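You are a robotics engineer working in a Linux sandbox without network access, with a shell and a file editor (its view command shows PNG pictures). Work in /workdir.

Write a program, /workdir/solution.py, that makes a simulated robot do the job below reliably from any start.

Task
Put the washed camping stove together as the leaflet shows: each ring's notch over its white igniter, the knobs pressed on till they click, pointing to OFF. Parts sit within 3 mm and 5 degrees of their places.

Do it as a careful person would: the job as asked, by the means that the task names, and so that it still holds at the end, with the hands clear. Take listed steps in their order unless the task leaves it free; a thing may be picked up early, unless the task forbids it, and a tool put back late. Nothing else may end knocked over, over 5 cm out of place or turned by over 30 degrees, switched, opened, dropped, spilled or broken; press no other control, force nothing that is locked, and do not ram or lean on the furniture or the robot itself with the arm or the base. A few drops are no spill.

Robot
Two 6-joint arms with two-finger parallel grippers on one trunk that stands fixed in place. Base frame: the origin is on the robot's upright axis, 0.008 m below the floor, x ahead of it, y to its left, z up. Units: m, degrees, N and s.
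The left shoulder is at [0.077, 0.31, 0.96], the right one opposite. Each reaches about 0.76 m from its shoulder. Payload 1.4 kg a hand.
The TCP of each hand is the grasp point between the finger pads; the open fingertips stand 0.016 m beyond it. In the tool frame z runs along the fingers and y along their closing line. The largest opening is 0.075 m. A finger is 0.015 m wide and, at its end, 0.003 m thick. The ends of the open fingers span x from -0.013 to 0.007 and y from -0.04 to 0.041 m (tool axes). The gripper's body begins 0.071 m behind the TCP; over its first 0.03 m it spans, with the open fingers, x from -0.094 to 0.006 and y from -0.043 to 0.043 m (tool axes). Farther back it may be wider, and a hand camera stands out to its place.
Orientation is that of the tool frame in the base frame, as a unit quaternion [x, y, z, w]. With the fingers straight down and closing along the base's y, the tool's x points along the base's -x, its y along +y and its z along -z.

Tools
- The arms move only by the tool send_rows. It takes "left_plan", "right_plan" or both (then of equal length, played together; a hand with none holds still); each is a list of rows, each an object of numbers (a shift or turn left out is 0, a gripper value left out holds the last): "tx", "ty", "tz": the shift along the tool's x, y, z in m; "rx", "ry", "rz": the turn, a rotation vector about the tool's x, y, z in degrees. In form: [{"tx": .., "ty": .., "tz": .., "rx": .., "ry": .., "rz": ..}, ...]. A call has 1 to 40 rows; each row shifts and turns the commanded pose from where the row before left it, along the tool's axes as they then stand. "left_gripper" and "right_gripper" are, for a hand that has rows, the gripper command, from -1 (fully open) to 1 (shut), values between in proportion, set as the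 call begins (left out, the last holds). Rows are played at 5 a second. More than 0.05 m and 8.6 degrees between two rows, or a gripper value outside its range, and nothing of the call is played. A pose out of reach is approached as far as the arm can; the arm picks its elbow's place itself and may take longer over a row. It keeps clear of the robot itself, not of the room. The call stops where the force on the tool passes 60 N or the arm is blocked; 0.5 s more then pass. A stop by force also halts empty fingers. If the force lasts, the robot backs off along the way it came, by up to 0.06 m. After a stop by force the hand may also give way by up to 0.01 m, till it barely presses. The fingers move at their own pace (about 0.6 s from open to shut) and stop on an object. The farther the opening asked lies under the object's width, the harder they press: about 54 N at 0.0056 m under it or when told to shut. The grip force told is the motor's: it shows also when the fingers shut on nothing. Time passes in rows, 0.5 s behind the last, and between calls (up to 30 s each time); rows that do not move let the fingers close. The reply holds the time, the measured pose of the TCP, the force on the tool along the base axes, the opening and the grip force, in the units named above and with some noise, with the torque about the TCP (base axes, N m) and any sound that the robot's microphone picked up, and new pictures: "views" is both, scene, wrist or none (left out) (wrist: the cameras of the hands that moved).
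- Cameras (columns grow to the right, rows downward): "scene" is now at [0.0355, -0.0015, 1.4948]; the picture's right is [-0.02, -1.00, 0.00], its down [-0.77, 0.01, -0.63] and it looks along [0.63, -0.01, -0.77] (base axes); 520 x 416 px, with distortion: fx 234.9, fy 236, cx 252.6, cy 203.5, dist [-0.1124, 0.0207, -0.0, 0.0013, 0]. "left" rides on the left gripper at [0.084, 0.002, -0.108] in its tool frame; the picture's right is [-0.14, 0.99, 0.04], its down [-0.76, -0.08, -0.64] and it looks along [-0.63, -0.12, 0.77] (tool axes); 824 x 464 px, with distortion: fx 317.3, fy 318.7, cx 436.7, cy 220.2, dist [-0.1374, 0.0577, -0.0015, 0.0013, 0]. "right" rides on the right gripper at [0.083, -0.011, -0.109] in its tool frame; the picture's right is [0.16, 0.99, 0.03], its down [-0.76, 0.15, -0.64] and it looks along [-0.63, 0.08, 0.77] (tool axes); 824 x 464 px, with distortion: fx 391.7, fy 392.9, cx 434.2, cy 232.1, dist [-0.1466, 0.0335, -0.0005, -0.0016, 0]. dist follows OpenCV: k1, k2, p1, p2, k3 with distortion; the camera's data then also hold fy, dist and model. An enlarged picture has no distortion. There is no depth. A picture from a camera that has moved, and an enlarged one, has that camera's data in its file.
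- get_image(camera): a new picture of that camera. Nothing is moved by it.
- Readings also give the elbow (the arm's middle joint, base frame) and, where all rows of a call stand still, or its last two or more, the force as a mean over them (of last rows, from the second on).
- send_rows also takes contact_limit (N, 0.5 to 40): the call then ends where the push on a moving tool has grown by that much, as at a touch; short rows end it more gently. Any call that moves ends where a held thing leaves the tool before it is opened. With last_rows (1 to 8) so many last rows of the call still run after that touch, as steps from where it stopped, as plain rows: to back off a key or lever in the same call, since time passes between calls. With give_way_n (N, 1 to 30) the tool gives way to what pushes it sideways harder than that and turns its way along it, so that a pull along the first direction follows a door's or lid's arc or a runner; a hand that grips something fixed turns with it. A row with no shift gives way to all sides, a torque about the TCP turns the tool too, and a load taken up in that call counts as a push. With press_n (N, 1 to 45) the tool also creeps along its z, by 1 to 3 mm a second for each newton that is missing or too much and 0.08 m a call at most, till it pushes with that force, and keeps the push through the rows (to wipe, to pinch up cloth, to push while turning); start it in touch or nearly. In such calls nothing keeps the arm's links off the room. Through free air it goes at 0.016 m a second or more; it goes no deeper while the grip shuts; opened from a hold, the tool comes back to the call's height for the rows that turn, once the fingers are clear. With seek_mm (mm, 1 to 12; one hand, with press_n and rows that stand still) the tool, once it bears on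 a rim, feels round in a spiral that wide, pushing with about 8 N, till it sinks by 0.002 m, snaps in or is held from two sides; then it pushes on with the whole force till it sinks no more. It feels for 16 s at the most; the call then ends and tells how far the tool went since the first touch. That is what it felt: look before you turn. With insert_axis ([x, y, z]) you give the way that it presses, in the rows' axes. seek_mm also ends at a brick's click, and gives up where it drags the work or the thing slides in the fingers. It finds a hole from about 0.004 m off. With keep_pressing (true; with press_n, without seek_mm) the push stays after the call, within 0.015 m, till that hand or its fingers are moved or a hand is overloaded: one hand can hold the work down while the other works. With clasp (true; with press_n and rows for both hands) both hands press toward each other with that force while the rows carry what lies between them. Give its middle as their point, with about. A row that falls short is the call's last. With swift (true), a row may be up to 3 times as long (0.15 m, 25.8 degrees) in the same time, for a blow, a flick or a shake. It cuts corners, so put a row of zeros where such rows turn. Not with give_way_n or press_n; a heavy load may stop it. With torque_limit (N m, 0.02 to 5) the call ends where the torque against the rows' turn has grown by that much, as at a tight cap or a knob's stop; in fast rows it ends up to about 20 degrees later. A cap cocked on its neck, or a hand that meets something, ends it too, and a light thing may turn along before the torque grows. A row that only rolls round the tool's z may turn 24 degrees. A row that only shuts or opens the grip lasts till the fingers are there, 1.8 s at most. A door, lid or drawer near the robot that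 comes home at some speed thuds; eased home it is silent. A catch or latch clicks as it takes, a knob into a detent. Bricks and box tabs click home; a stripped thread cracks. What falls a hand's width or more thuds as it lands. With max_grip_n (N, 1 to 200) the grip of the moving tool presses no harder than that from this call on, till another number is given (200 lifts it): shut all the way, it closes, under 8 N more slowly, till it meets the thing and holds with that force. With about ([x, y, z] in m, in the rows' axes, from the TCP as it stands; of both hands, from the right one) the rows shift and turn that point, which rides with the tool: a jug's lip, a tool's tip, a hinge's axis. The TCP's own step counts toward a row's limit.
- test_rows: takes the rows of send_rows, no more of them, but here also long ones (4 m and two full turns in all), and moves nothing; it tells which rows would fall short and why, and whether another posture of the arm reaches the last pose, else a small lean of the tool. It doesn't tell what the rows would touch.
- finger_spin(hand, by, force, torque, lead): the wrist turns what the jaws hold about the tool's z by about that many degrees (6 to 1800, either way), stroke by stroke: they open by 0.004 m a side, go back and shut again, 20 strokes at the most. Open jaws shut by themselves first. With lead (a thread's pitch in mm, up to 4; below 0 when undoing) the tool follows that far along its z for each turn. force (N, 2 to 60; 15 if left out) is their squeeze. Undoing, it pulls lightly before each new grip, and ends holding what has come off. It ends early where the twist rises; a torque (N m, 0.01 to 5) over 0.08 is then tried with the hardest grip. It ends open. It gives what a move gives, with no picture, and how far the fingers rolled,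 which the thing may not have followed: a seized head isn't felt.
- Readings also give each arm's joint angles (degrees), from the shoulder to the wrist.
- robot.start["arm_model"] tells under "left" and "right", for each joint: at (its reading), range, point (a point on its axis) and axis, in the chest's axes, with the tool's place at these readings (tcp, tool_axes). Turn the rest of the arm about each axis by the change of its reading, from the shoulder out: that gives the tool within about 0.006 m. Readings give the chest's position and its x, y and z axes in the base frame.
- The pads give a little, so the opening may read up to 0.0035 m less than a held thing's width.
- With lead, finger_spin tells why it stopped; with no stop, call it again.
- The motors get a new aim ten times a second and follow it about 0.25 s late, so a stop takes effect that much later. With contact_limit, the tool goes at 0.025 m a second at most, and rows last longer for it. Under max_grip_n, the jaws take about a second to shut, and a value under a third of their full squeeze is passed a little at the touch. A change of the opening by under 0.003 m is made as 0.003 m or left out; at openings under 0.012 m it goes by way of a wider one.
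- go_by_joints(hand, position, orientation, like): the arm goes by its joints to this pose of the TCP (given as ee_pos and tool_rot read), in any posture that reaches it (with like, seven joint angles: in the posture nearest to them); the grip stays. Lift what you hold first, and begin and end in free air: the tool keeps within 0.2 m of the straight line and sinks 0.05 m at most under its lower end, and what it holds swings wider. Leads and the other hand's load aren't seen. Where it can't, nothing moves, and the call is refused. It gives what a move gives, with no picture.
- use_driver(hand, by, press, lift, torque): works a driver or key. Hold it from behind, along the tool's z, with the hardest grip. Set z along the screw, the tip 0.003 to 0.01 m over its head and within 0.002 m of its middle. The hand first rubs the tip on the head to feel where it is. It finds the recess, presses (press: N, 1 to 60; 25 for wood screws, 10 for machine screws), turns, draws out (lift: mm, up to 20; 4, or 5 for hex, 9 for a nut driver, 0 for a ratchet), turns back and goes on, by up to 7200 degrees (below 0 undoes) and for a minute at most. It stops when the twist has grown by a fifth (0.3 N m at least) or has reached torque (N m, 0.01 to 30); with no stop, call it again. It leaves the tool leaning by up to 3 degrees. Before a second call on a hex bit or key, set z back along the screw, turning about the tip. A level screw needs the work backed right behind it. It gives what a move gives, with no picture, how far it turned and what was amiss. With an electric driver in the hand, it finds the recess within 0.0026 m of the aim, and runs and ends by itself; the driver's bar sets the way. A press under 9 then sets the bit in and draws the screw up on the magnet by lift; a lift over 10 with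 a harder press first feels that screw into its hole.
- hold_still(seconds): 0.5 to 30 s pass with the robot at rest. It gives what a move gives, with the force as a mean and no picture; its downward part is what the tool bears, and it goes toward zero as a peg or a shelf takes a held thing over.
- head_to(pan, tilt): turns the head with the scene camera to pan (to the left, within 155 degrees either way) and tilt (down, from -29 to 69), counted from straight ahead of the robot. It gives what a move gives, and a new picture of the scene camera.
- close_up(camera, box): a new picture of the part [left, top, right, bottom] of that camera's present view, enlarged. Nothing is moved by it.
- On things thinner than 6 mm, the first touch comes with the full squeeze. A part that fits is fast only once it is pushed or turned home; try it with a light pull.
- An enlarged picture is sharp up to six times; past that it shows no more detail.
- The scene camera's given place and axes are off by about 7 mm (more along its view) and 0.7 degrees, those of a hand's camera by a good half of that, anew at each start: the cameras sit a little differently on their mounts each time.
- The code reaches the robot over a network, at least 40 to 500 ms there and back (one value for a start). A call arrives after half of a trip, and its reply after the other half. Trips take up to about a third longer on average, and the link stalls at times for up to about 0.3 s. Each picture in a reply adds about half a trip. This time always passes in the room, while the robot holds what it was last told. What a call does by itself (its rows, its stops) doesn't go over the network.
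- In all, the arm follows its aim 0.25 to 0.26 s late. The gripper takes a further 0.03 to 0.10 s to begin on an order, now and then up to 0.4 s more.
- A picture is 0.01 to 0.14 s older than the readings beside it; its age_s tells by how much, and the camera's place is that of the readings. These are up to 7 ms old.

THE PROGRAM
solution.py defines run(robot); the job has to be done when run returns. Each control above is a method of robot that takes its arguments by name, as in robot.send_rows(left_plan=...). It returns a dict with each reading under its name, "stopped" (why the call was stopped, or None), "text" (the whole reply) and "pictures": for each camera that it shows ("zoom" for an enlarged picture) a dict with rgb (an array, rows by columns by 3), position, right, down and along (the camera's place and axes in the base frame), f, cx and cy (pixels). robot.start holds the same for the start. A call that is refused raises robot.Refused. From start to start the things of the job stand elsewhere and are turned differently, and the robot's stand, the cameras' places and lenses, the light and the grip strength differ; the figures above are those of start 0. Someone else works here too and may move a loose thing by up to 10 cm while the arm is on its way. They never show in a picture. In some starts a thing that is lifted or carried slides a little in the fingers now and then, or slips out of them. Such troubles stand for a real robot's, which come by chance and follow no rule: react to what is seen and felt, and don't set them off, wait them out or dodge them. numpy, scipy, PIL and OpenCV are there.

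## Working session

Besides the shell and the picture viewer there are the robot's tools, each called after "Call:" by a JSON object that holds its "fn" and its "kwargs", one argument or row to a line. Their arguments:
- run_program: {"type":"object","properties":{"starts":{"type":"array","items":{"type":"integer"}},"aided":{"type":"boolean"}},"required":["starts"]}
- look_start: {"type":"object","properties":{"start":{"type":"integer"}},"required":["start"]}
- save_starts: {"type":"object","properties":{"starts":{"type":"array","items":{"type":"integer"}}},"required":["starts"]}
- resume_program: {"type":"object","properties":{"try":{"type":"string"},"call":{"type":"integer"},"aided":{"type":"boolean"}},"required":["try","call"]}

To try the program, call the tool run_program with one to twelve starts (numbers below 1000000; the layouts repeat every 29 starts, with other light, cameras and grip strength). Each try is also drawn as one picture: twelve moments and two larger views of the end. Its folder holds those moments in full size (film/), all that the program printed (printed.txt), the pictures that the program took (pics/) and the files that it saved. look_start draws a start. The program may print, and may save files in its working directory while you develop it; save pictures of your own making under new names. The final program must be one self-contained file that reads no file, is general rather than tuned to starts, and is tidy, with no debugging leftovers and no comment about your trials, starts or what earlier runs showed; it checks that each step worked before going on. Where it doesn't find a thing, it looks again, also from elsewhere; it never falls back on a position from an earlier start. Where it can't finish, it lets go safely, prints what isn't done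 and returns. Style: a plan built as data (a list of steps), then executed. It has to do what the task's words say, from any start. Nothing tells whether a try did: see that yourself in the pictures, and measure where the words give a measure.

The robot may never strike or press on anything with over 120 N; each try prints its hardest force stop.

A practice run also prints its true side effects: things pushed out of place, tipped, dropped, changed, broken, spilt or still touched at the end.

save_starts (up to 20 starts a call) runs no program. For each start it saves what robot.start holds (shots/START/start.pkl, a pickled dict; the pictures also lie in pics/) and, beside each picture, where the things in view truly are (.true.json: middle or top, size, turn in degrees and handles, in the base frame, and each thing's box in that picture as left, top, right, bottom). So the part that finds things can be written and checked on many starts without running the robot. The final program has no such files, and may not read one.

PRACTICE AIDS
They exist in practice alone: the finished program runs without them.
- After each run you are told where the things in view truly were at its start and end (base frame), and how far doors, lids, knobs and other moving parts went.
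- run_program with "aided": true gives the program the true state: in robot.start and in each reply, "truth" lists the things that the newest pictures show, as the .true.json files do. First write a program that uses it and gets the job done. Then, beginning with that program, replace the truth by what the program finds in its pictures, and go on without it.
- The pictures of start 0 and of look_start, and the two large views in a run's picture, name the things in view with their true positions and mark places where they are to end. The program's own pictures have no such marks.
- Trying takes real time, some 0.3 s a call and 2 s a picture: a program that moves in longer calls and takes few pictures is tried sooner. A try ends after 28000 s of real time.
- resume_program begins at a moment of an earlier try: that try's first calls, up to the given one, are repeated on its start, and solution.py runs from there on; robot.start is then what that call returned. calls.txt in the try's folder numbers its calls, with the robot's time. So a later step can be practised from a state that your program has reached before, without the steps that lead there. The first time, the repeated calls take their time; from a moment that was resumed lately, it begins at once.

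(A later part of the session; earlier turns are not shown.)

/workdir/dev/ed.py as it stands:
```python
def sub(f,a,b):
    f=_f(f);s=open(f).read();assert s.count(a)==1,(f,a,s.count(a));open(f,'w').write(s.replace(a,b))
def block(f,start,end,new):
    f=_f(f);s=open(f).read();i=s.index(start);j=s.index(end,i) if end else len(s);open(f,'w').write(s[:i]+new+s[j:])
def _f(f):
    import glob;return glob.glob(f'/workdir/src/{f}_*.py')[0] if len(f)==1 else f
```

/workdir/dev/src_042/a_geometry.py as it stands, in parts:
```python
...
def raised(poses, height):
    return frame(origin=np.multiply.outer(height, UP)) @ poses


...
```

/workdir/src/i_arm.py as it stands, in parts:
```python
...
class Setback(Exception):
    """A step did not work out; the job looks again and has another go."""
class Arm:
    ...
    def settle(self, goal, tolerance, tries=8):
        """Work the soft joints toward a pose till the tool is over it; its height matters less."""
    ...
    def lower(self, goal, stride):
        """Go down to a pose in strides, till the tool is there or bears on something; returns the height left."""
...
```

```bash
cd /workdir && cat src/j_job.py
```

```text
# ---------------------------------------------------------------- the job

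HEAD_AIMS = ((5, 56), (25, 52), (-20, 52), (0, 42), (0, 66))
USUAL_HEIGHT = 0.795     # of a stove's top on a table; only the first guess at its distance
ENTRY = {"ring": RING_SPIGOT, "cap": CAP_SPIGOT, "support": WELL_DEPTH, "knob": SPINDLE_TOP - COLLAR_TOP}
CAUGHT = {"ring": 4, "cap": 3.6, "support": 1.7, "knob": 3.4}    # a part that stops higher over its seat is on a rim
EASY_REACH = 0.675       # from a shoulder's axis to a burner
MOST_DRAWN = 0.040       # the stove stays this near to where it stood
KNOB_FORCES = (8, 14, 20, 25, 30, 34, 38, 42, 46)
CLICKS = {"snap", "click"}


class Job:
    def __init__(self, robot):
        self.head = Head(robot)
        self.arms = [Arm(robot, name) for name in SIDES]
        self.aims = list(HEAD_AIMS)
        self.world = self.stove_home = self.taken_at = self.tidy_look = None
        self.calibrated = self.surveyed = self.upset = False
        self.missing = [Part(kind, size) for kind in ("ring", "cap") for size in RING_RADIUS]
        self.missing += [Part(kind) for kind in ("support", "knob") for _ in BAYS]

    # ---- moving about

    def park(self, busy=None):
        for arm in self.arms:
            if arm is not busy and distance(arm.reading, arm.rest) > 0.05:
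                goal = arm.calibration.true_pose(arm.rest)
                if self.world:
                    self.travel(arm, goal)
                else:
                    arm.follow(sweep(arm.side, arm.pose, goal))

    def travel(self, arm, goal, opening=None):
        self.surveyed = False
        arm.follow(clear_path(self.world, arm, goal, opening or arm.width), opening)

    # ---- getting to know the place

    def find_stove(self):
        self.park()
        for aim in HEAD_AIMS:
            look = self.head.look(aim, USUAL_HEIGHT - STOVE_HEIGHT * MM)
            self.world = find_stove(look, USUAL_HEIGHT)
            if self.world:
                camera = look.whole.pose
                levelled = nudged(camera, np.r_[0, 0, 0, np.cross(self.world.stove[:3, 2], UP)])
                self.head.tilt_error, self.head.eye = inv(look.whole.told) @ levelled, look.whole.eye
                self.world.stove = levelled @ inv(camera) @ self.world.stove
                self.aims.sort(key=lambda other: other != aim)
                return
        raise Setback("the stove is not in sight")

    def sight_stove(self, arm, view):
        """Where the stove shows in a hand camera's picture, searched as widely as the arm may be off."""
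        world, centre = self.world, arm.pose[:3, 3]
        screens = [arm.fingers(), *world.screens()]

        def fit_from(start, reaches):
            return fit([view], world.shape(), world.stove, [0.02] * 3 + [0.1] * 3, np.array(reaches) * MM,
                       screens, frame(origin=centre), start)

        if view.eye[2] < world.stove[2, 3] + 35 * MM:
            return None
        best = fit_from(None, [4, 2, 1, 1])
        searches = [(turns(2 * DEG, 2 * DEG, centre), shifts(16 * MM, 4 * MM, np.eye(3)))]
        if not self.calibrated:
            searches.append((turns(7.5 * DEG, 2.5 * DEG, centre), shifts(18 * MM, 3 * MM)))
        for swings, moves in searches:
            if best.share < 0.75:
                matches = match(view, world.shape(), swings @ world.stove, moves, 2 * MM, screens)
                fits = [fit_from(pose, [7, 5, 4, 3, 2, 2, 1, 1]) for _, pose in matches[:12]]
                best = max([best] + [other for other in fits if other.count > 55], key=lambda result: result.share)
        trace("stove", arm, best, offset(arm.pose, world.stove @ inv(best.pose) @ arm.pose), [view], screens)  #DEV
        return best if best.share > 0.7 and best.count > 40 else None

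    def calibrate(self):
        """Look at the stove with each hand from several sides, to learn the arms' errors and the stove's size."""
        world, sightings = self.world, []
        for arm in self.arms:
            mounted, count = False, 0
            self.park(arm)
            for pose in viewpoints(world, arm):
                self.travel(arm, pose, WIDEST)
                mounted = mounted or arm.find_fingers()
                result = mounted and self.sight_stove(arm, arm.picture())
                if result:
                    tool, noise = inv(result.pose) @ arm.pose, 2 * result.doubt
                    sightings.append((arm, arm.bent, tool @ arm.mount, noise))
                    arm.calibration.learn(arm.bent, world.stove @ tool, noise)
                    count += 1
            if count < 3:
                raise Setback(f"the {arm.name} hand's camera does not make out the stove")
        stove, scale, eye = world.stove, world.scale, self.head.eye

        def misfit(factor):
            world.stove, world.scale = frame(stove[:3, :3], eye + (stove[:3, 3] - eye) * factor), scale * factor
            total = 0
            for arm in self.arms:
                arm.calibration = Calibration(arm.side)
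            for arm, reading, camera, noise in sightings:
                arm.calibration.fade(reading)
                seen = world.stove @ frame(camera[:3, :3], camera[:3, 3] * factor) @ inv(arm.mount)
                total += np.log(20 + arm.calibration.learn(reading, seen, noise))
            return total

        misfit(min(np.arange(0.93, 1.07, 0.001), key=misfit))
        self.calibrated, self.stove_home = True, world.stove
        trace("scale", self)  #DEV

    def is_there(self, look, part):
        """Whether the head sees a part where it was last known; if so, its pose is brought up to date."""
        world, point = self.world, part.pose[:3, 3]
        result = examine(world, look.best_view(point), part, part.pose, 3 * MM)
        if result.quality < 0.75 or part.kind == "ring":
            result = examine(world, look.detail(point, 1.7 * part.radius * world.mm), part, part.pose, 4 * MM)
        trace("still", str(part), result, offset(part.pose, result.pose))  #DEV
        if part.bay is None:
            part.pose = result.pose
            return result.quality > CONVINCING
        # A fitted part is half hidden by the others, so it takes clear evidence to doubt it.
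        if result.quality > 0.75 and norm(offset(part.pose, result.pose)[:3]) > 3 * MM:
            return world.is_seated(replace(part, pose=result.pose), part.bay)
        return result.quality > 0.35 or result.count < 12 and result.share > 0.3

    def lose(self, part):
        if part not in self.missing:
            self.world.parts.remove(part)
            self.missing.append(part)
            part.bay = None

    def recover(self, find, kinds=OUTLINES):
        """Take back into the world those missing parts for which `find` gives a pose, the plainest kinds first."""
        for part in [part for kind in kinds for part in self.missing if part.kind == kind]:
            if (pose := find(part)) is not None:
                part.pose = pose
                self.missing.remove(part)
                self.world.parts.append(part)

    def survey(self):
        """Look over the table with the hands out of the way, and find anew whatever is not where it was."""
        world = self.world
        self.park()
        look = self.head.look(self.aims[0], world.table)
        if not follow_stove(look, world):
            self.aims.append(self.aims.pop(0))
            raise Setback("the stove is not in sight")
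        for kinds in (("support", "cap", "knob"), ("ring",)):    # a cap may turn out to hide a ring
            for part in [part for kind in kinds for part in world.parts if part.kind == kind]:
                is_hidden = part.kind == "ring" and any(other.kind == "cap" for other in world.lying_over(part))
                if part.is_tumbled or not (is_hidden or self.is_there(look, part)):
                    self.lose(part)
            self.recover(functools.partial(find_standing, look, world), kinds)
        if self.tidy_look:
            self.recover(functools.partial(find_fallen, look, self.tidy_look, world))
        if not self.tidy_look or not self.missing and not any(part.is_tumbled for part in world.parts):
            self.tidy_look = look
        if world.extent is None:
            corners = apply(world.stove, level(rectangle(-240, 240, -120, 120), 0) * world.mm)
            world.extent = np.vstack([corners, *map(world.body, world.parts)])
        self.surveyed = True
        trace("survey", self)  #DEV

    def has_next_part(self):
        """Whether a loose part is known of the kind that is to be fitted next."""
        return next((bool(self.world.loose(kind)) for kind in KINDS if self.world.empty_bays(kind)), True)

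    def search(self):
        """Look for missing parts from elsewhere: with the head turned, then with each hand."""
        def finders():
            for aim in self.aims[1:]:
                look = self.head.look(aim, self.world.table)
                yield functools.partial(find_standing, look, self.world)
                yield functools.partial(find_fallen, look, self.tidy_look, self.world)
            for arm in self.arms:
                self.park(arm)
                for pose in lookouts(self.world, arm):
                    self.travel(arm, pose, WIDEST)
                    yield functools.partial(find_standing, self.look(arm), self.world, screens=[arm.fingers()])

        for find in finders():
            self.recover(find)
            if self.has_next_part():
                self.surveyed = True
                return
        raise Setback("not in sight: " + ", ".join(map(str, self.missing)))

    # ---- looking with a hand

    def look(self, arm):
        """A look from the hand; where it shows the stove, it also tells where the hand is."""
        look = Look(arm)
        result = self.sight_stove(arm, look.whole)
        if result:
            arm.calibration.learn(arm.bent, self.world.stove @ inv(result.pose) @ arm.pose, 2 * result.doubt)
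            look.whole.pose = arm.pose @ arm.mount
        return look

    def close_view(self, arm, part, border=0.0):
        look, reach = self.look(arm), 1.5 * part.radius * self.world.mm + border
        return look.whole if part.is_tumbled else look.detail(self.world.middle(part), reach)

    def spot(self, arm, part, least=0.55, tilt=0.0):
        """Measure with the hand's camera where a part rests; a fit under the least quality means it is gone."""
        view, fingers = self.close_view(arm, part, 10 * MM), [arm.fingers()]
        result = examine(self.world, view, part, part.pose, 10 * MM, rise=4 * MM, tilt=tilt + DEG / 2, screens=fingers)
        trace("spot", self, arm, part, result, [view])  #DEV
        if result.quality < least:
            raise Setback(f"the {part} is not where it was")
        return result

    def check_hold(self, arm, lead=0.25):
        """Make sure that the part is still in the fingers, and measure how it lies there."""
        part = arm.load
        if arm.width < 2.5 * MM:
            raise Setback(f"the {part} has slipped out of the fingers")
        part.pose = arm.pose @ arm.hold
        view = self.close_view(arm, part)
        part.pose = arm.pose @ arm.hold
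        result = examine_held(self.world, view, part, arm.fingers(), lead)
        trace("hold", self, arm, part, result, [view])  #DEV
        if result.quality > 0.45:
            part.pose, arm.hold = result.pose, inv(arm.pose) @ result.pose

    def check_ring(self, arm, bay):
        """A ring that has been turned by what was set over it counts as loose again."""
        ring = self.world.fitted("ring", bay)
        turn = turn_under_cap(self.world, self.close_view(arm, ring, 10 * MM), ring, arm.fingers())
        trace("turn", str(ring), turn / DEG)  #DEV
        if abs(turn) > 4.3 * DEG and ring.tries < 6:
            ring.pose, ring.bay = spun(self.world.seat("ring", bay), turn / DEG), None

    # ---- carrying

    def close_on(self, arm, width, thing, slack=0.0):
        arm.set_fingers(0)
        trace("width", arm.width, width)  #DEV
        if not -4 * MM - slack < arm.width - width < 1.5 * MM + slack:
            raise Setback(f"the fingers have not closed squarely on the {thing}")

    def approach(self, leg):
        """Go over a leg's part and bring its source up to date; tells whether the part still lies as the leg needs it."""
        world, part, arm = self.world, leg.part, leg.arm
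        tilt = 3 * DEG * (tilt_of(part.pose) > 2 * DEG)

        def seen_at(pose):
            before, middle, part.pose = part.pose, world.middle(part), pose
            leg.source = upright(world.middle(part), yaw_of(pose @ inv(before))) @ frame(origin=-middle) @ leg.source
            return tilt_of(pose @ inv(before)) < 20 * DEG

        self.park(arm)
        self.travel(arm, vantage(arm.side, leg.source @ leg.grip.pose), leg.grip.opening)
        if not seen_at(self.spot(arm, part, tilt=tilt).pose):
            return False
        self.travel(arm, raised(leg.source @ leg.grip.pose, 24 * MM))
        closer = self.spot(arm, part, least=0.2, tilt=tilt)
        return closer.share < 0.8 or seen_at(closer.pose)

    def grasp(self, leg):
        part, arm, grip = leg.part, leg.arm, leg.grip
        tool, askew = leg.source @ grip.pose, norm((leg.source - part.pose)[:3, 2])
        arm.settle(raised(tool, 18 * MM), 1.5 * MM)
        if arm.lower(tool, 10 * MM) > 3 * MM:
            raise Setback(f"the fingers don't get down to the {part}")
        arm.settle(tool, 1.5 * MM)
        part.bay = None
        self.close_on(arm, grip.width, part, slack=grip.width * max(askew - 0.4, 0) / 2)
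        hold = inv(arm.pose) @ leg.source
        hold[1, 3] = 0
        arm.load, arm.hold, arm.weight, arm.sounds = part, hold, WEIGHT[part.kind], []
        self.taken_at = arm.pose @ hold, arm.pose

    def lift(self, arm):
        """Raise what has just been grasped; tells whether it came up."""
        freed = way_out(self.world, arm.load) @ arm.pose
        for count, height in enumerate([HOVER / 5] + [HOVER] * 5):
            if count > 2 and (arm.pose - freed)[2, 3] > HOVER / 2:
                break
            arm.follow([raised(freed, height)], pace=0.01)
            arm.weigh(height / HOVER)
        self.check_hold(arm)
        trace("rose", (arm.pose - freed)[2, 3])  #DEV
        return (arm.pose - freed)[2, 3] > HOVER / 4

    def can_stand(self, arm, goal):
        """Whether the hand can bring its load to a pose, the way that it now lies in the fingers."""
        tool = goal @ inv(arm.hold)
        return arm.leeway(tool) > -2 * DEG and hand_gaps(self.world, tool, arm.width + 5 * MM, arm.load) > -3 * MM

    def tool_over(self, arm, seat, height):
        if not self.can_stand(arm, seat):
            raise Setback(f"the {arm.load} has slid too far in the fingers")
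        return raised(seat, height) @ inv(arm.hold)

    def line_up(self, arm, seat, height):
        """Bring the load over its seat, as the hand's camera sees both."""
        for _ in range(3):
            arm.settle(self.tool_over(arm, seat, height), 1 * MM)
            before = arm.pose @ arm.hold
            self.check_hold(arm)
            if distance(before, arm.load.pose) < 2 * MM:
                break
        if distance(arm.calibration.measured_at, arm.bent) > 0.06:
            raise Setback(f"the {arm.name} hand's camera does not make out the stove")
        arm.settle(self.tool_over(arm, seat, height), 0.8 * MM)

    def insert(self, arm, part, seat):
        entry = ENTRY[part.kind] * self.world.mm
        self.travel(arm, self.tool_over(arm, seat, HOVER + 10 * MM * (part.kind == "support")))
        arm.weigh(0.5)
        self.check_hold(arm)
        for _ in range(3):
            self.line_up(arm, seat, entry + 5 * MM)
            if arm.lower(seat @ inv(arm.hold), 3 * MM) > CAUGHT[part.kind] * MM:
                arm.rub(seat @ inv(arm.hold))
                trace("seek", offset(seat, arm.pose @ arm.hold))  #DEV
                arm.lower(seat @ inv(arm.hold), 3 * MM)
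            self.check_hold(arm)
            foot = apply(inv(seat) @ part.pose, level(part.outline, 0) * self.world.mm)
            trace("foot", foot[:, 2].max(), offset(seat, part.pose))  #DEV
            if foot[:, 2].max() < (CAUGHT[part.kind] + 1.8) * MM:
                return
            arm.follow([arm.pose, raised(seat, HOVER) @ inv(arm.hold)], pace=0.01)
            self.check_hold(arm, lead=0.06)
        raise Setback(f"the {part} does not go into its place")

    def click(self, arm):
        """Press the knob in the fingers down, harder and harder till it is heard to snap on, or withstands a pull."""
        with contextlib.suppress(Setback):    # the very push that does it may be cut short
            for force in KNOB_FORCES:
                arm.press(force)
                trace("press", force, arm.force, arm.sounds)  #DEV
                if CLICKS & set(arm.sounds):
                    break
            arm.press(force / 3)
        if not CLICKS & set(arm.sounds) and arm.rise(HOVER):
            raise Setback("the knob does not click")

    def release(self, arm, opening):
        arm.press(0)
        arm.set_fingers(opening)
        arm.load = None
        arm.rise(HOVER)

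    def put_down(self, arm, place, tool):
        """Stand the load on a level place, which itself rights one that has swivelled beyond the hand's reach."""
        tool = place @ inv(arm.hold) if self.can_stand(arm, place) else tool
        self.travel(arm, raised(tool, HOVER))
        arm.weigh(0.5)
        self.look(arm)
        arm.lower(raised(tool, -1 * MM), 8 * MM)

    def carry(self, leg):
        """Take a part to the end of a leg and leave it there; a knob must have clicked on its spindle."""
        part, arm, goal = leg.part, leg.arm, leg.goal
        is_pressed = leg.last and part.kind == "knob"
        self.grasp(leg)
        if not self.lift(arm):
            if not is_pressed or distance(part.pose, goal) > 0.02:
                raise Setback(f"the {part} does not come up")
        elif leg.last:
            self.insert(arm, part, goal)
        else:
            self.put_down(arm, goal, goal @ leg.grip.pose)
        if is_pressed:
            self.click(arm)
        self.release(arm, leg.grip.opening)
        part.pose = goal

    def fit_part(self, part):
        world, bay = self.world, self.world.bay_for(part)
        part.tries += 1
        for _ in range(8):
            leg = plan_leg(world, self.arms, part, world.seat(part.kind, bay))
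            if leg is None:
                break
            trace("leg", str(leg.part), bay, leg)  #DEV
            may_topple = leg.part.is_tumbled
            if not self.approach(leg):
                continue
            self.carry(leg)
            if may_topple:
                return self.lose(leg.part)
            self.travel(leg.arm, vantage(leg.arm.side, leg.goal @ leg.grip.pose))
            leg.part.pose = self.spot(leg.arm, leg.part, tilt=3 * DEG).pose
            if leg.last:  #DEV
                trace("seated", str(part), offset(leg.goal, part.pose), world.is_seated(part, bay))  #DEV
            if leg.last and world.is_seated(part, bay):
                part.bay, part.pose = bay, leg.goal
                return self.check_ring(leg.arm, bay) if part.kind in ("cap", "support") else None
            part.tries += leg.last
        raise Setback(f"the {part} can't be brought to its place")

    def fit_next(self, kind):
        def rank(part):
            """What has fallen over or onto something goes first, as it may be in the way; else the least tried."""
            is_astray = tilt_of(part.pose) > 5 * DEG or part.pose[2, 3] > self.world.table + 0.01
            return part.tries - 4 * is_astray, part.pose[0, 3]

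        self.fit_part(min(self.world.loose(kind), key=rank))

    def let_go(self):
        """Put whatever is still in a hand back where it was taken, failing that straight down; lift the hands clear."""
        taken_at, self.taken_at = self.taken_at, None
        for arm in self.arms:
            if arm.load:
                self.lose(arm.load)
                has_risen = arm.rise(HOVER)
                if arm.width > 3 * MM and has_risen and taken_at:
                    self.put_down(arm, *taken_at)
                elif arm.width > 3 * MM:
                    arm.lower(raised(arm.pose, self.world.table - (arm.pose @ arm.hold)[2, 3]), 12 * MM)
            if distance(arm.reading, arm.rest) > 0.05:
                self.release(arm, min(arm.width + 8 * MM, WIDEST))
        self.upset = self.surveyed = False

    # ---- bringing the burners within reach

    def overreach(self):
        """The bay whose burner is farthest from its nearer arm, that arm, and the way to draw the stove."""
        ways = np.array([[(SHOULDER * [1, arm.side, 0] - self.world.seat("ring", bay)[:3, 3]) * [1, 1, 0]
                          for arm in self.arms] for bay in range(len(BAYS))])
        bay = norm(ways, axis=2).min(1).argmax()
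        nearer = norm(ways[bay], axis=1).argmin()
        allowed = MOST_DRAWN - norm(offset(self.stove_home, self.world.stove)[:3])
        length = min(norm(ways[bay, nearer]) - EASY_REACH, allowed)
        return bay, self.arms[nearer], unit(ways[bay, nearer]) * max(length, 0)

    def is_in_reach(self):
        return norm(self.overreach()[2]) < 8 * MM or not self.world.empty_bays("support")

    def draw_stove(self):
        """Slide the stove a little nearer by one of its bare spindles."""
        bay, arm, way = self.overreach()
        spindle = self.world.on_stove(BAYS[bay], SPINDLE_Y, COLLAR_TOP + 1.5)[:3, 3]
        tools = np.array([pinch(spindle, np.arctan2(-way[1], -way[0]), lean) for lean in LEANS])
        tool = tools[np.argmax(arm.leeway(raised(tools, HOVER)) > 3 * DEG)]
        self.park(arm)
        self.travel(arm, raised(tool, HOVER), 22 * MM)
        self.look(arm)
        arm.settle(raised(tool, 16 * MM), 1.5 * MM)
        arm.lower(tool, 8 * MM)
        self.close_on(arm, SPINDLE_WIDTH * self.world.mm, "spindle")
        arm.drag(way + 14 * MM * unit(way))
        arm.drag(-12 * MM * unit(way))    # back off any part that it has pushed along, to leave room for the fingers
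        self.release(arm, 22 * MM)


# ---------------------------------------------------------------- the plan

@dataclass(frozen=True)
class Step:
    name: str
    act: object
    is_done: object
    tries: int
    optional: bool = False


def fitting(name, kind):
    return Step(name, lambda job: job.fit_next(kind), lambda job: not job.world.empty_bays(kind), 16)


PREPARATION = [
    Step("let go after a setback", Job.let_go, lambda job: not job.upset, 80),
    Step("find the stove", Job.find_stove, lambda job: job.world is not None, 3),
    Step("learn the arms' errors", Job.calibrate, lambda job: job.calibrated, 3),
    Step("look over the table with the hands clear", Job.survey, lambda job: job.surveyed, 80),
    Step("look for missing parts from elsewhere", Job.search, Job.has_next_part, 5),
    Step("bring the burners within reach", Job.draw_stove, Job.is_in_reach, 3, optional=True),
]
ASSEMBLY = [
    fitting("seat the rings with their notches over the igniters", "ring"),
    fitting("put the caps on the rings", "cap"),
    fitting("set the pan supports into the wells", "support"),
    fitting("press the knobs on, pointing to OFF", "knob"),
]
PLAN = PREPARATION + ASSEMBLY


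def attempt(step, job):
    try:
        step.act(job)
    except (Setback, job.head.robot.Refused) as setback:
        trace("SETBACK", setback)  #DEV
        print(f"{step.name}: {setback}")
        job.upset = True


def run(robot):
    """Always take the first step of the plan that is not done; after any move, that is a new look."""
    job, taken = Job(robot), []

    def is_due(step):
        return not step.is_done(job) and not (step.optional and taken.count(step) >= step.tries)

    while step := next(filter(is_due, PLAN), None):
        if taken.count(step) >= step.tries:
            print("Not done:", "; ".join(step.name for step in ASSEMBLY if not (job.world and step.is_done(job))))
            return
        taken.append(step)
        attempt(step, job)
    print("The stove is put together.")
```

```bash
cd /workdir && cat src/g_planning.py
```

```text
# ---------------------------------------------------------------- planning

LEANS = np.array([-10, 0, 10, 15, 20, 27, 34, 40, 45, 50, 55, 60, 65]) * DEG
STOP_COST = 4            # of putting a part down on its way, against the awkwardness of a grip
SWING_ROOM = 26          # millimetres between the open fingers and a bar that lies askew to them
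HOVER = 30 * MM          # a held part waits this far over the place where it is to stand
WAIST = {"ring": 18, "cap": 7, "knob": 5}    # the height at which a round part is widest
# The tilts in degrees at which a round part can come to rest, and the greatest from which it falls upright.
LYING = {"ring": (0, 48, 90, 180), "cap": (0, 180), "knob": (0, 88, 130, 180)}
TOPPLING = {"ring": 20, "cap": 80, "knob": 48}


@dataclass
class Grip:
    pose: np.ndarray         # of the tool, in the part's frame
    lean: float
    lever: float             # from the part's axis to the pads
    width: float
    opening: float
    cost: float


def pinch(point, heading, lean):
    """The tool pose whose fingertips reach down to a point and close on the upright line through it."""
    lowest = np.array([6.8 if lean >= 0 else -5.0, 0, 15.7]) * MM
    behind = 6 * MM * (np.cos(2 * lean) if lean >= 0 else -np.cos(3 * lean))
    return upright(point, heading) @ tool_pose((-behind, 0, 0), 0, lean) @ frame(origin=-lowest)


def grips_for(part, mm):
    """Every way to pinch an upright part, up to its symmetry."""
    around = np.arange(24) * 15
    # headings, distance short of the part's axis, height of the fingertips, width, cost
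    styles = {"ring": [(around[abs(wrapped(around, 180)) >= 30], 0, RING_SPIGOT + 3, 2 * part.radius, 0)],
              "cap": [([0], 0, 2, 2 * part.radius, 0), ([0], 0, CAP_SPIGOT + 0.3, 2 * part.radius, 8)],
              "knob": [([90, 270], 0, 14, 12, 0), (around, 0, 2.5, 2 * part.radius, 1.5)],
              "support": [([0], short, 33, 7.5, (short - 31) / 12) for short in (31, 37, 43, 50, POST)]}
    grips = []
    for (headings, short, height, width, cost), lean in itertools.product(styles[part.kind], LEANS):
        pose = pinch((-short * mm, 0, height * mm), 0, lean)
        cost += ((lean - 10 * DEG) / (30 * DEG)) ** 2
        plays = ((12, 0), (5, 2)) + ((SWING_ROOM, 0.3),) * (short == POST)
        grips += [Grip(turned, lean, short * mm, width * mm, width * mm + play * MM, cost + extra)
                  for turned in upright((0, 0, 0), np.multiply(headings, DEG)) @ pose for play, extra in plays]
    return grips


@functools.lru_cache(maxsize=None)
def hand_balls(opening):
    """Middles and radii of balls that stand for the fingers, the gripper's body and the camera."""
    sections, half, balls = np.array(FINGER_SECTIONS), opening / MM / 2, []
    for z in (15.7, 7, -2, -11, -19, -27, -35, -44, -53, -66):
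        _, back, front, inner, outer = (np.interp(z, sections[:, 0], column) for column in sections.T)
        balls += [(x, side * (half + y), z, (15.7 - z) / 25)
                  for x, y in ((back, outer), (front, inner), (front, outer)) for side in (1, -1)]
    balls += [(-88, side * (half + 14), -53, 12) for side in (1, -1)]
    balls += [(x, y, z, 16) for x in (-84, -4) for y in (-33, 0, 33) for z in (-72, -100)]
    balls += [(40, 0, -125, 18)] + [(x, y, z, 15) for x, z in ((77, -114), (91, -130)) for y in (-15, 15)]
    balls = np.array(balls) * MM
    return balls[:, :3], balls[:, 3]


def hand_gaps(world, poses, opening, moving=None):
    middles, radii = hand_balls(round(opening, 3))
    return (world.gaps(apply(poses, middles), moving) - radii).min(-1)


def grip_costs(world, arm, part, grips, places):
    """For the part at each place and each grip, how awkward that is for the arm; inf if it can't be done."""
    poses = places[..., None, :, :] @ np.array([grip.pose for grip in grips])
    openings = np.array([grip.opening for grip in grips])
    costs = np.full(poses.shape[:-2], np.inf)
    hopeful = Posture(arm.side, poses).leeway > 0
    for opening in set(openings):
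        chosen = hopeful & (openings == opening)
        if chosen.any():
            tools, places_of = np.unique(poses[chosen].round(6), axis=0, return_inverse=True)
            leeway = np.minimum(arm.leeway(tools), arm.leeway(raised(tools, HOVER)))
            gap, gap_above = (hand_gaps(world, raised(tools, lift), opening, part) for lift in (0, 10 * MM))
            awkward = 2 * np.exp(-abs(leeway) / (10 * DEG)) + 7 * np.exp(-abs(gap_above) / (3 * MM))
            costs[chosen] = np.where((leeway > 0) & (gap > 0), awkward, np.inf)[places_of.ravel()]
    return costs + [grip.cost for grip in grips]


def swung_places(world, part):
    """(cost, place) of a pan support that closing fingers would swing round one of its posts."""
    post, options = frame(origin=(-POST * world.mm, 0, 0)), []
    for quarter, swing in itertools.product(range(4), (-35, -25, -15, -8, 8, 15, 25, 35)):
        place = part.pose @ upright((0, 0, 0), quarter * np.pi / 2) @ post @ upright((0, 0, 0), swing * DEG) @ inv(post)
        if world.gaps(apply(place, level(part.outline, 5) * world.mm), part).min() > 0:
            options.append((6 + abs(swing) / 10, place))
    return options


def overhang(world, points):
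    """How far each point lies outside the ground that the things show to be table."""
    things = np.vstack([world.extent] + [world.body(part) for part in world.parts if not part.is_tumbled])
    sides = ConvexHull(things[:, :2]).equations
    return (points[..., :2] @ sides[:, :2].T + sides[:, 2]).max(-1)


def free_spots(world, part):
    """Level spots amid the other things or on the stove with room for the part, the handiest first."""
    spots = apply(world.stove, grid(0.6, 0.02, np.eye(3)[:2]))
    reach = norm(part.outline, axis=1).max() * world.mm
    spots = spots[overhang(world, spots) < -reach]
    spots[:, 2] = world.floor(spots)
    rim = level(np.r_[circle(reach + 12 * MM, 24), circle(reach / 2, 8)], 3 * MM)
    is_level = (world.floor(spots[:, None] + level(circle(reach), 0)) == spots[:, 2:]).all(1)
    spots = spots[is_level & (world.gaps(spots[:, None] + rim, part).min(1) > 0)]
    room = (world.gaps(spots[:, None] + rim * [1.6, 1.6, 1], part) > 0).mean(1)
    chosen = []
    for spot in spots[np.argsort(norm(spots - [0.35, 0, world.table], axis=1) - room)]:
        if len(chosen) < 20 and all(norm(spot - other) > 0.06 for other in chosen):
            chosen.append(spot)
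    return chosen


def resting_places(world, part):
    """Poses in which the part can be put down and taken anew: on free spots, or a short hop away."""
    yaws = np.arange(0, 360 / SYMMETRY[part.kind], 30) * DEG
    hops = frame(origin=level(np.r_[circle(0.02, 8), circle(0.045, 12)], 0)) @ part.pose
    feet = apply(hops, level(np.r_[part.outline, part.outline / 2], 10) * world.mm)
    is_clear = (world.gaps(feet, part) > 5 * MM) & (overhang(world, feet) < 0.01)
    is_on_table = part.pose[2, 3] < world.table + 0.01 and tilt_of(part.pose) < 3 * DEG
    return np.concatenate([upright(spot, yaws) for spot in free_spots(world, part)] + [hops[is_clear.all(1) & is_on_table]])


@dataclass
class Leg:
    """One carry: the arm takes the part, seen as at `source`, by this grip and stands it at `goal`."""
    part: Part
    arm: object
    grip: Grip
    source: np.ndarray
    goal: np.ndarray
    last: bool


def carrying_leg(world, arms, part, seat, shunned):
    """The first carry on the easiest way to the seat, with stops to change hands or grips where needed.

    With shunned points, the way begins with a stop that is clear of them.
    """
    grips, count = grips_for(part, world.mm), SYMMETRY[part.kind]
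    alike = upright((0, 0, 0), np.arange(count) * 2 * np.pi / count)

    def costs_at(places, amid):
        return np.concatenate([grip_costs(amid, arm, part, grips, places) for arm in arms], -1)

    options = [(0, part.pose @ turn) for turn in alike] + (swung_places(world, part) if part.kind == "support" else [])
    extra, sources = map(np.array, zip(*options))
    facts = [(grip.lean, grip.lever, grip.width, grip.opening) for grip in grips]
    leans, levers, widths, openings = np.array(facts * len(arms)).T
    variety = np.random.default_rng(part.tries).random(len(leans)) * np.clip(part.tries - 1, 0, 3)
    taking = costs_at(sources, world) + extra[:, None] + variety
    taking[np.ix_(extra > 0, openings < SWING_ROOM * MM)] = np.inf
    goals, roomy = (seat @ alike)[None], replace(world, margin=World.margin)
    standing = costs_at(goals, roomy) + np.clip(leans / (8 * DEG) - 5.5, 0, None) ** 2    # a flat hand sees little
    if part.kind == "knob":    # it is pressed on by its bar, best in a stiff posture
        tools = seat @ np.array([grip.pose for grip in grips])
        gives = np.concatenate([Posture(arm.side, tools).give(-40 * UP) for arm in arms])
        standing += np.where(widths > part.radius * world.mm, np.inf, 5 * (gives / MOST_GIVE) ** 6)
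    if part.kind == "support":    # it is heavy, and droops when it is held far from its middle
        standing += np.clip(levers / (5 * world.mm) - 7.5, 0, None) ** 2
    if shunned is not None or (taking.min(0) + standing[0].min(0)).min() > STOP_COST + 2:
        goals = np.r_[goals, resting_places(roomy, part)[:, None] @ alike]
        standing = np.concatenate([standing] + [costs_at(some, roomy) for some in np.array_split(goals[1:], 20)])
    easiest = standing.min(1)
    between = np.array([(row + easiest).min(1) for row in easiest]) + STOP_COST
    onward = np.r_[0, np.full(len(goals) - 1, np.inf)]
    for _ in range(3):
        onward = np.minimum(onward, (between + onward).min(1))
    if shunned is not None:
        apart = norm(goals[:, :1, :2, 3] - shunned[:, :2], axis=2).min(1)
        onward[0] = onward[apart < 1.4 * part.radius * world.mm + 0.01] = np.inf
    effort = 2 * WEIGHT[part.kind] * norm(goals[:, 0, :3, 3] - part.pose[:3, 3], axis=1) * (onward > 0)
    totals = taking.min(0) + easiest + (effort + onward)[:, None]
    stop, choice = np.unravel_index(totals.argmin(), totals.shape)
    if np.isinf(totals[stop, choice]):
        return None
    return Leg(part, arms[choice // len(grips)], grips[choice % len(grips)], sources[taking[:, choice].argmin()],
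               goals[stop][standing[stop][:, choice].argmin()], stop == 0)


def resting_on(world, part, poses, height):
    """The poses, raised or lowered till the part just touches a level plane."""
    return raised(poses, height - apply(poses, part.hull * world.mm)[..., 2].min(-1))


def righting_leg(world, arms, part):
    """A carry that swings a tumbled part round the closing line, as far toward upright as a hand can."""
    def lying(waist, bearing, tilt):
        return upright(waist, bearing) @ frame(rotation((0, tilt, 0))) @ raised(np.eye(4), -WAIST[part.kind] * world.mm)

    waist, tilt = apply(part.pose, UP * WAIST[part.kind] * world.mm), tilt_of(part.pose)
    width, around = 2 * part.radius * world.mm, np.arange(0, 360, 15) * DEG
    styles = itertools.product((0, np.pi), np.r_[-36, -31, -26:65:9] * DEG, ((7, 0), (3, 3), (0.5, 8)), ((12, 0), (5, 2)))
    grips = [Grip(inv(lying(0, 0, tilt)) @ pinch(-depth * MM * UP, heading, lean), lean, 0, width, width + play * MM,
                  shallow + tight) for heading, lean, (depth, shallow), (play, tight) in styles]
    sources = lying(waist, np.arctan2(part.pose[1, 2], part.pose[0, 2]) + around, tilt)
    askew = norm(sources[:, :3, 2] - part.pose[:3, 2], axis=1)    # the closing pads put a little of that right
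    roomy, goals, remaining = replace(world, margin=World.margin), [], []
    for rank, spot in enumerate(free_spots(roomy, part)):
        for end in np.r_[np.linspace(0, TOPPLING[part.kind], 6), LYING[part.kind][1:]]:
            topple = part.radius * world.mm * np.sin(end * DEG) ** 2 * (end <= TOPPLING[part.kind])
            goals += list(resting_on(world, part, upright(spot, around[::2]) @ lying((topple, 0, 0), 0, end * DEG), spot[2]))
            remaining += [end / 6 + 3 * STOP_COST * (end > TOPPLING[part.kind]) + rank / 5] * len(around[::2])
    legs = [(np.inf, None)]
    for arm in arms:
        taking = grip_costs(world, arm, part, grips, sources) + (20 * askew + 100 * (askew > 0.4))[:, None]
        for grip, costs in zip(grips, taking.T):
            if costs.min() < np.inf:
                totals = grip_costs(roomy, arm, part, [grip], np.array(goals))[:, 0] + remaining + costs.min()
                legs.append((totals.min(), Leg(part, arm, grip, sources[costs.argmin()], goals[totals.argmin()], False)))
    return min(legs, key=lambda pair: pair[0])[1]


def next_leg(world, arms, part, seat, shunned=None):
    """The next carry for the sake of a part: what lies over it goes first, and it is stood up before it travels."""
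    if above := world.lying_over(part):
        return next_leg(world, arms, above[-1], world.seat(above[-1].kind, world.bay_for(above[-1])), world.body(part))
    return righting_leg(world, arms, part) if part.is_tumbled else carrying_leg(world, arms, part, seat, shunned)


def clearing_leg(world, arms, part, seat):
    """A carry that takes another loose part out of the way of the hand that is to fetch this one."""
    fixed = [other for other in world.parts if other.bay is not None or other is part]
    wish = next_leg(replace(world, parts=fixed), arms, part, seat)
    for other in world.parts:
        if wish and other not in fixed:
            tool, opening = wish.source @ wish.grip.pose, wish.grip.opening
            if hand_gaps(replace(world, parts=[other]), tool, opening) < 0:
                shunned = apply(tool, hand_balls(opening)[0])
                return next_leg(world, arms, other, world.seat(other.kind, world.bay_for(other)), shunned)
    return None


def plan_leg(world, arms, part, seat):
    """What to carry next; only where all else fails may the hand brush past things."""
    for margin in World.margin - np.arange(4) * 3 * MM:
        errand = replace(world, margin=margin), arms, part, seat
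        if leg := next_leg(*errand) or clearing_leg(*errand):
            trace("margin", margin)  #DEV
            return leg
    return None


def sweep(side, start, goal):
    """Closely spaced tool poses that swing round the shoulder from one pose to another."""
    ends, shoulder = np.array([start, goal]), SHOULDER * [1, side, 0]
    swings = Posture(side, ends).angles[:, 0]
    local = inv(upright(shoulder, swings)) @ ends
    headings = np.arctan2(-local[:, 0, 1], local[:, 1, 1])
    leans = inv(upright(local[:, :3, 3], headings)) @ local
    values = np.c_[swings, headings, local[:, :3, 3], [np.zeros(6), offset(*leans)]]
    turn = abs(np.diff(swings + headings)[0]) + norm(values[1, 5:])
    values = np.linspace(*values, 2 + int(max(norm(goal[:3, 3] - start[:3, 3]) / 0.025, turn / (7 * DEG))))
    return upright(shoulder, values[:, 0]) @ upright(values[:, 2:5], values[:, 1]) @ nudged(leans[0], values[:, 5:])


def within_reach(side, poses, bend=JOINT_LIMITS[0, 2] + 5 * DEG):
    """Each pose, drawn toward the shoulder till the arm gets there with its elbow bent so far."""
    inward = unit((SHOULDER * [1, side, 0] - poses[..., :3, 3]) * [1, 1, 0])
    drawn_in = frame(origin=np.multiply.outer(np.arange(18) * 0.008, inward)) @ poses
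    postures = Posture(side, drawn_in)
    leeway = np.minimum(postures.leeway, postures.angles[..., 2] - bend).clip(max=0)
    return np.take_along_axis(drawn_in, leeway.argmax(0)[None, ..., None, None], 0)[0]


def vantage(side, tool):
    """A pose over a grip from which the camera looks down on the part; a flat hand is tipped up for it."""
    excess = max(np.pi - tilt_of(tool) - 34 * DEG, 0)
    return within_reach(side, raised(tool, HOVER + 0.15 * excess) @ frame(rotation((0, excess, 0))), 56 * DEG)


def clear_path(world, arm, goal, opening):
    """A way for the hand and what it holds, no higher than the things below it call for."""
    path, lifts = sweep(arm.side, arm.pose, goal), np.arange(25) * 0.01
    poses = within_reach(arm.side, raised(path, lifts[:, None]))
    gaps = hand_gaps(world, poses, opening, arm.load)
    if arm.load:
        body = np.r_[arm.load.hull, level(arm.load.outline / 2, 0)] * world.mm
        gaps = np.minimum(gaps, world.gaps(apply(poses @ arm.hold, body), arm.load).min(-1))
    room, growth = (0.025 + 0.008 * WEIGHT[arm.load.kind], 0.4) if arm.load else (0.05, 0.12)    # loads make the arm trail
    steps = np.arange(len(path)) * growth * room
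    wanted = np.minimum(np.minimum(gaps[0, 0] + steps, gaps[0, -1] + steps[::-1]), room)
    needed = lifts[np.minimum(gaps, wanted).argmax(0)]
    tops = maximum_filter1d(np.where(needed > 0, path[:, 2, 3] + needed, 0), 3)
    tops = np.minimum(np.maximum.accumulate(tops), np.maximum.accumulate(tops[::-1])[::-1])
    chosen = np.clip(np.round((tops - path[:, 2, 3]) / lifts[1]), 0, len(lifts) - 1).astype(int)
    up, down = poses[:chosen[0], 0], poses[:chosen[-1], -1]
    return np.r_[up[2::2], poses[chosen, np.arange(len(path))], down[2::2][::-1], [goal]]


def way_out(world, part):
    """The level shift, if any, that frees a part from under the stove's rim or the edge of a neighbour."""
    ways = level(np.r_[[(0, 0)], circle(12 * MM, 12)], 0)
    gaps = world.gaps(apply(part.pose, level(part.outline, 20) * world.mm) + ways[:, None], part).min(1)
    is_hemmed_in = gaps[0] < 6 * MM and part.pose[2, 3] < world.table + 0.01
    return frame(origin=ways[gaps.argmax()] * is_hemmed_in)


def viewpoints(world, arm, count=6):
    """Tool poses, well apart in every joint, from which the hand's camera sees the stove."""
    poses = []
    for x, lean, swing, span in itertools.product((-170, -85, 0, 85, 170), (5, 20, 35), (-45, 0, 45), (0.22, 0.28, 0.34)):
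        target = world.on_stove(x, -30, 0)[:3, 3]
        heading = np.arctan2(*(target - SHOULDER * [1, arm.side, 1])[1::-1])
        pose = tool_pose((0, 0, 0), heading + swing * DEG, lean * DEG)
        poses.append(frame(pose[:3, :3], target - apply(pose @ arm.mount, span * unit(np.array([0, -0.25, 1])))))
    poses = np.array(poses)
    poses = poses[(Posture(arm.side, poses).leeway > 8 * DEG) & (poses[:, 2, 3] > world.stove[2, 3] + 0.09)]
    angles, chosen = Posture(arm.side, poses).angles * [3, 2, 1, 1, 1, 0.5], [poses[:, 2, 3].argmax()]
    while len(chosen) < count:
        chosen.append(norm(angles[:, None] - angles[chosen], axis=2).min(1).argmax())
    return poses[chosen]


def lookouts(world, arm):
    """Tool poses from which the hand's camera overlooks its side of the table, and behind things."""
    shoulder = upright(SHOULDER * [1, arm.side, 0], arm.side * np.array([25, -5, -35]) * DEG)
    return [swing @ tool_pose((out, 0, world.table + 0.26), 0, lean * DEG)
            for swing in shoulder for out, lean in ((0.27, 8), (0.44, 24))]
```

```bash
cd /workdir && cat src/f_world.py src/_doc.txt; cat solution.py; cat dev/pp.sh dev/ev.sh; cat dev/resume.txt
```

```text
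# ---------------------------------------------------------------- what is known of the table

KINDS = ("ring", "cap", "support", "knob")
HEIGHT = {"ring": RING_TOP, "cap": 11, "support": 44.2, "knob": 25}
WEIGHT = {"ring": 0.3, "cap": 0.6, "support": 4.0, "knob": 0.2}    # roughly, in newtons
SYMMETRY = {"ring": 1, "cap": 24, "support": 4, "knob": 1}
SEAT_LEVEL = {"ring": BURNER_TOP - RING_SPIGOT, "cap": BURNER_TOP - RING_SPIGOT + RING_TOP - CAP_SPIGOT - 0.8,
              "support": -WELL_DEPTH, "knob": COLLAR_TOP}


@dataclass(eq=False)
class Part:
    kind: str
    size: str = ""
    pose: np.ndarray = None
    bay: int = None          # where on the stove it sits; None while it is loose
    tries: int = 0           # at getting it there

    def __str__(self):
        return f"{self.size} {self.kind}".strip()

    @property
    def radius(self):
        return {"support": 64.5, "knob": 18}.get(self.kind) or RING_RADIUS[self.size] + 2 * (self.kind == "cap")

    @property
    def outline(self):
        rim = circle(self.radius, 32)
        return rim * self.radius / abs(rim).max(1, keepdims=True) if self.kind == "support" else rim[::2]

    @property
    def hull(self):
        """Points on the rims by which it can rest on a plane."""
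        shares = {"ring": [(0.5, 0), (1, RING_SPIGOT), (1, RING_TOP)], "knob": [(1, 0), (1, 10), (0.45, 25)],
                  "cap": [(0.55, 0), (1, CAP_SPIGOT), (1, 9), (0.6, 11)], "support": [(1, 0), (1, HEIGHT["support"])]}
        return np.vstack([level(self.outline * share, z) for share, z in shares[self.kind]])

    @property
    def is_tumbled(self):
        return self.kind != "support" and self.pose is not None and tilt_of(self.pose) > 12 * DEG


@functools.lru_cache(maxsize=None)
def shape_of(kind, size, scale):
    maker = {"stove": stove_shape, "ring": ring_shape, "cap": cap_shape, "support": support_shape, "knob": knob_shape}
    return (maker[kind](size) if size else maker[kind]()).scaled(scale)


@dataclass
class World:
    stove: np.ndarray
    scale: float
    sizes: tuple             # of the burners, from left to right
    parts: list = field(default_factory=list)
    extent: np.ndarray = None    # points that are known to lie over the table
    margin: float = 3 * MM       # kept beside things

    @property
    def mm(self):
        """The length of one nominal millimetre."""
        return self.scale * MM

    @property
    def table(self):
        return self.stove[2, 3] - STOVE_HEIGHT * self.mm

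    def shape(self, part=None):
        return shape_of(part.kind, part.size, self.scale) if part else shape_of("stove", self.sizes, self.scale)

    def middle(self, part):
        return apply(part.pose, (0, 0, HEIGHT[part.kind] / 2 * self.mm))

    def on_stove(self, *point):
        return self.stove @ frame(origin=np.array(point) * self.mm)

    def seat(self, kind, bay):
        return self.on_stove(BAYS[bay], SPINDLE_Y if kind == "knob" else BURNER_Y, SEAT_LEVEL[kind])

    def move_stove(self, pose):
        for part in self.parts:
            if part.bay is not None:
                part.pose = pose @ inv(self.stove) @ part.pose
        self.stove = pose

    def floor(self, points):
        """The height of the table, the stove's top or a burner's well under each point."""
        x, y, _ = np.moveaxis(apply(inv(self.stove), points) / self.mm, -1, 0)
        in_well = np.maximum(abs(wrapped(x, BAYS[2])), abs(y - BURNER_Y)) < WELL_HALF - self.margin / MM
        on_top = np.maximum(abs(x) - STOVE_HALF[0], abs(y) - STOVE_HALF[1]) < self.margin / MM
        return self.table + on_top * (STOVE_HEIGHT - in_well * WELL_DEPTH) * self.mm

    def empty_bays(self, kind):
        return [bay for bay in range(len(BAYS)) if not self.fitted(kind, bay)]

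    def loose(self, kind):
        return [part for part in self.parts if part.kind == kind and part.bay is None]

    def bay_for(self, part):
        """Where a part belongs; those that are all alike keep their order, or a seat that they are already over."""
        def travel(bays):
            ways = [norm((self.seat(part.kind, bay) - other.pose)[:2, 3]) for bay, other in zip(bays, loose)]
            return sum(way ** 2 - (way < 0.02) for way in ways)

        if part.size or part.bay is not None:
            return self.sizes.index(part.size) if part.size else part.bay
        loose = self.loose(part.kind)
        return min(itertools.permutations(self.empty_bays(part.kind)), key=travel)[loose.index(part)]

    def fitted(self, kind, bay):
        return next((part for part in self.parts if (part.kind, part.bay) == (kind, bay)), None)

    def body(self, part):
        return apply(part.pose, part.hull * self.mm)

    def lying_over(self, part):
        """The parts that overlap this one from above, the highest last."""
        def top(thing):
            return self.body(thing)[:, 2].max()

        near = [other for other in self.parts
                if norm((self.middle(other) - self.middle(part))[:2]) < (other.radius + part.radius - 5) * self.mm]
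        return sorted((other for other in near if top(other) > top(part)), key=top)

    def is_seated(self, part, bay):
        """Whether a part has sunk into its place, which then leaves it less play than the tolerances."""
        miss = inv(self.seat(part.kind, bay)) @ part.pose
        turn = 0 if part.kind == "cap" else wrapped(yaw_of(miss), 2 * np.pi / SYMMETRY[part.kind])
        return norm(miss[:2, 3]) < 4.2 * MM and abs(miss[2, 3]) < 1.6 * MM and tilt_of(miss) < 3 * DEG and abs(turn) < 3.5 * DEG

    def screens(self, thing=None):
        """All that can hide a part, or the stove."""
        others = [(self.shape(part), part.pose) for part in self.parts if part is not thing]
        return others + [(self.shape(), self.stove)] * (thing is not None)

    def obstacles(self, moving):
        """Upright boxes with round corners: pose of the top, half sizes without the rounding, its radius."""
        boxes = [(self.on_stove(0, 0, -WELL_DEPTH), STOVE_HALF, 0),
                 (self.on_stove(0, STOVE_HALF[1], -10), (STOVE_HALF[0] - 20, 22), 0),    # the gas inlet
                 (self.on_stove(0, 320, 220), (260, 100), 0),                            # the leaflet
                 (upright(TRUNK[2] * UP), TRUNK[:2] / self.mm, 0)]
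        for x, size in zip(BAYS, self.sizes):
            boxes += [(self.on_stove(x, BURNER_Y, BURNER_TOP), (0, 0), RING_RADIUS[size] + 1),
                      (self.on_stove(x, BURNER_Y, IGNITER_TOP), (0, 0), RING_RADIUS[size] - 2),
                      (self.on_stove(x, SPINDLE_Y, SPINDLE_TOP), (0, 0), 4)]
        for part in self.parts:
            if part is not moving:
                square, body = part.radius * (part.kind == "support"), self.body(part)
                boxes.append((upright([*body.mean(0)[:2], body[:, 2].max()], yaw_of(part.pose)),
                              (square, square), part.radius - square))
        return boxes

    def gaps(self, points, moving=None):
        """How far each point is from the table and from all on it but the moving part."""
        gaps = points[..., 2] - self.floor(points)
        flat = points[..., :2] @ [1, 1j]
        for top, (length, width), radius in self.obstacles(moving):
            local = (flat - top[:2, 3] @ [1, 1j]) * np.exp(-1j * yaw_of(top))
            x, y = abs(local.real) - length * self.mm, abs(local.imag) - width * self.mm
            aside = np.where((x > 0) & (y > 0), np.sqrt(x * x + y * y), np.maximum(x, y)) - radius * self.mm
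            gaps = np.minimum(gaps, np.maximum(aside - self.margin, points[..., 2] - top[2, 3]))
        return gaps

    def is_free(self, place):
        return self.gaps(place[:3, 3] + UP * 4 * MM) > 2 * MM
"""Puts a camping stove together: burner rings, caps, pan supports and knobs, in the leaflet's order.

Things are found by laying edge models of them on the cameras' pictures. The stove doubles as the
landmark against which each arm's errors are learnt. PLAN, at the end, lists the steps; run()
keeps taking the first one that the latest look at the table shows as not done.
"""
import sys; sys.path.insert(0,'/workdir/dev')
from lib import *
import lib
def main(robot):
    j=Job(robot);w=j.world;p=[q for q in w.parts if q.is_tumbled][0];O=[];j.tidy_look=head_look('046_start45',60,j)
    for k in range(4):
        if p in j.missing or not p.is_tumbled: break
        try: j.fit_part(p)
        except Setback as e: say('SETBACK',e);O.append(str(e));j.let_go()
        j.survey();O.append('> '+('lost' if p in j.missing else f'{tilt_of(p.pose)/DEG:.0f}'))
    print(O)
def run(robot): lib.dev_run(robot,main)
#!/bin/bash
cd /workdir/dev; python p3.py "range($1,$2,2)" $3 $4 > /tmp/a & python p3.py "range($1+1,$2,2)" $3 $4 >/tmp/b; wait; sort -n /tmp/a /tmp/b | grep -E "${5:-.}"
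#!/bin/bash
for d in /workdir/runs/$1*; do echo "== $(basename $d)"; grep -E "^[0-9]+ (SETBACK|missing \[.+\]|  : .* tilt ([0-9]{2,3}|[0-9]+/[0-9]{2,3})|turn .* -?[3-9]\.[0-9]*$|seated.*False|Trace)" $d/trace.txt | sed -E 's/truth-est//;s/; the commanded.*//;s/ +/ /g;s/SETBACK //;s/ None//;s/ yaw [-0-9.]+//;s/stopped in row [0-9]+ \(\w+ hand\)//' | awk '{k=substr($0,index($0," "),28)} s[k]++<3' | cut -c1-${2:-110} | head -${3:-30}; done
046_start45 173
```

```bash
cd /workdir/dev && grep -n "CAP_SPIGOT" ../src/c_models.py | head -3; python - <<'E'
from ed import *
sub('j','''        if arm.lower(tool, 10 * MM) > 3 * MM:
            raise Setback(f"the fingers don't get down to the {part}")
        arm.settle(tool, 1.5 * MM)
''','''        short = arm.lower(tool, 10 * MM)
        if short > (6 if part.is_tumbled else 3) * MM:
            raise Setback(f"the fingers don't get down to the {part}")
        arm.settle(raised(tool, max(short - 2 * MM, 0)), 1.5 * MM)
''')
E
```

```text
11:RING_SPIGOT, RING_TOP, NOTCH, CAP_SPIGOT, POST = 11, 25, 7, 5, 59
74:    shape.add_turned([(radius, CAP_SPIGOT), (radius, 9.15), (radius - 1, 9.9), (radius * 0.6, 10.6), (1, 11)],
76:    shape.add_turned([(radius - 11.2, 0.4), (radius - 11.2, CAP_SPIGOT - 0.1)], corners=48)
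```

Call:
{"fn": "resume_program", "kwargs": {
  "try": "046_start45",
  "call": 173,
  "aided": true
}}

```text
start 45: the program ran to its end; ended at 310 s after 40 calls; force stops 0; side effects: cs body was pushed out of place; picture: runs/050_start45/film.png
truly, at the start (base frame, m): medium burner ring middle [0.355, -0.175, 0.751], turned -64.0 degrees; medium burner cap middle [0.31, 0.215, 0.744], turned 51.0 degrees; pan support middle [0.318, 0.528, 0.762], turned -160.0 degrees; small burner ring middle [0.317, 0.396, 0.751], turned 136.0 degrees; small burner cap middle [0.314, 0.046, 0.744], turned 114.0 degrees; pan support middle [0.498, 0.593, 0.762], turned 1.0 degrees; large burner ring middle [0.536, -0.208, 0.751], turned 80.0 degrees; large burner cap middle [0.458, -0.303, 0.744], turned -67.0 degrees; pan support middle [0.736, -0.274, 0.762], turned 9.0 degrees; stove knob middle [0.365, -0.022, 0.751], turned 28.0 degrees; stove knob middle [0.304, 0.15, 0.751], turned -134.0 degrees; stove knob middle [0.611, -0.407, 0.751], turned -85.0 degrees; camping stove middle [0.524, 0.114, 0.778], turned -81.0 degrees
truly, at the end (base frame, m): medium burner ring middle [0.355, -0.175, 0.751], turned -64.0 degrees; medium burner cap middle [0.31, 0.215, 0.744], turned 51.0 degrees; pan support middle [0.318, 0.528, 0.762], turned -160.0 degrees; small burner ring middle [0.317, 0.396, 0.751], turned 136.0 degrees; small burner cap middle [0.314, 0.046, 0.744], turned 114.0 degrees; pan support middle [0.498, 0.593, 0.762], turned 1.0 degrees; large burner ring middle [0.536, -0.208, 0.751], turned 80.0 degrees; large burner cap middle [0.51, 0.057, 0.804], turned -34.0 degrees; pan support middle [0.736, -0.274, 0.762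], turned 9.0 degrees; stove knob middle [0.365, -0.022, 0.751], turned 28.0 degrees; stove knob middle [0.322, 0.116, 0.751], turned -112.0 degrees; stove knob middle [0.611, -0.407, 0.751], turned -85.0 degrees
['> 0']
cpu 6
```

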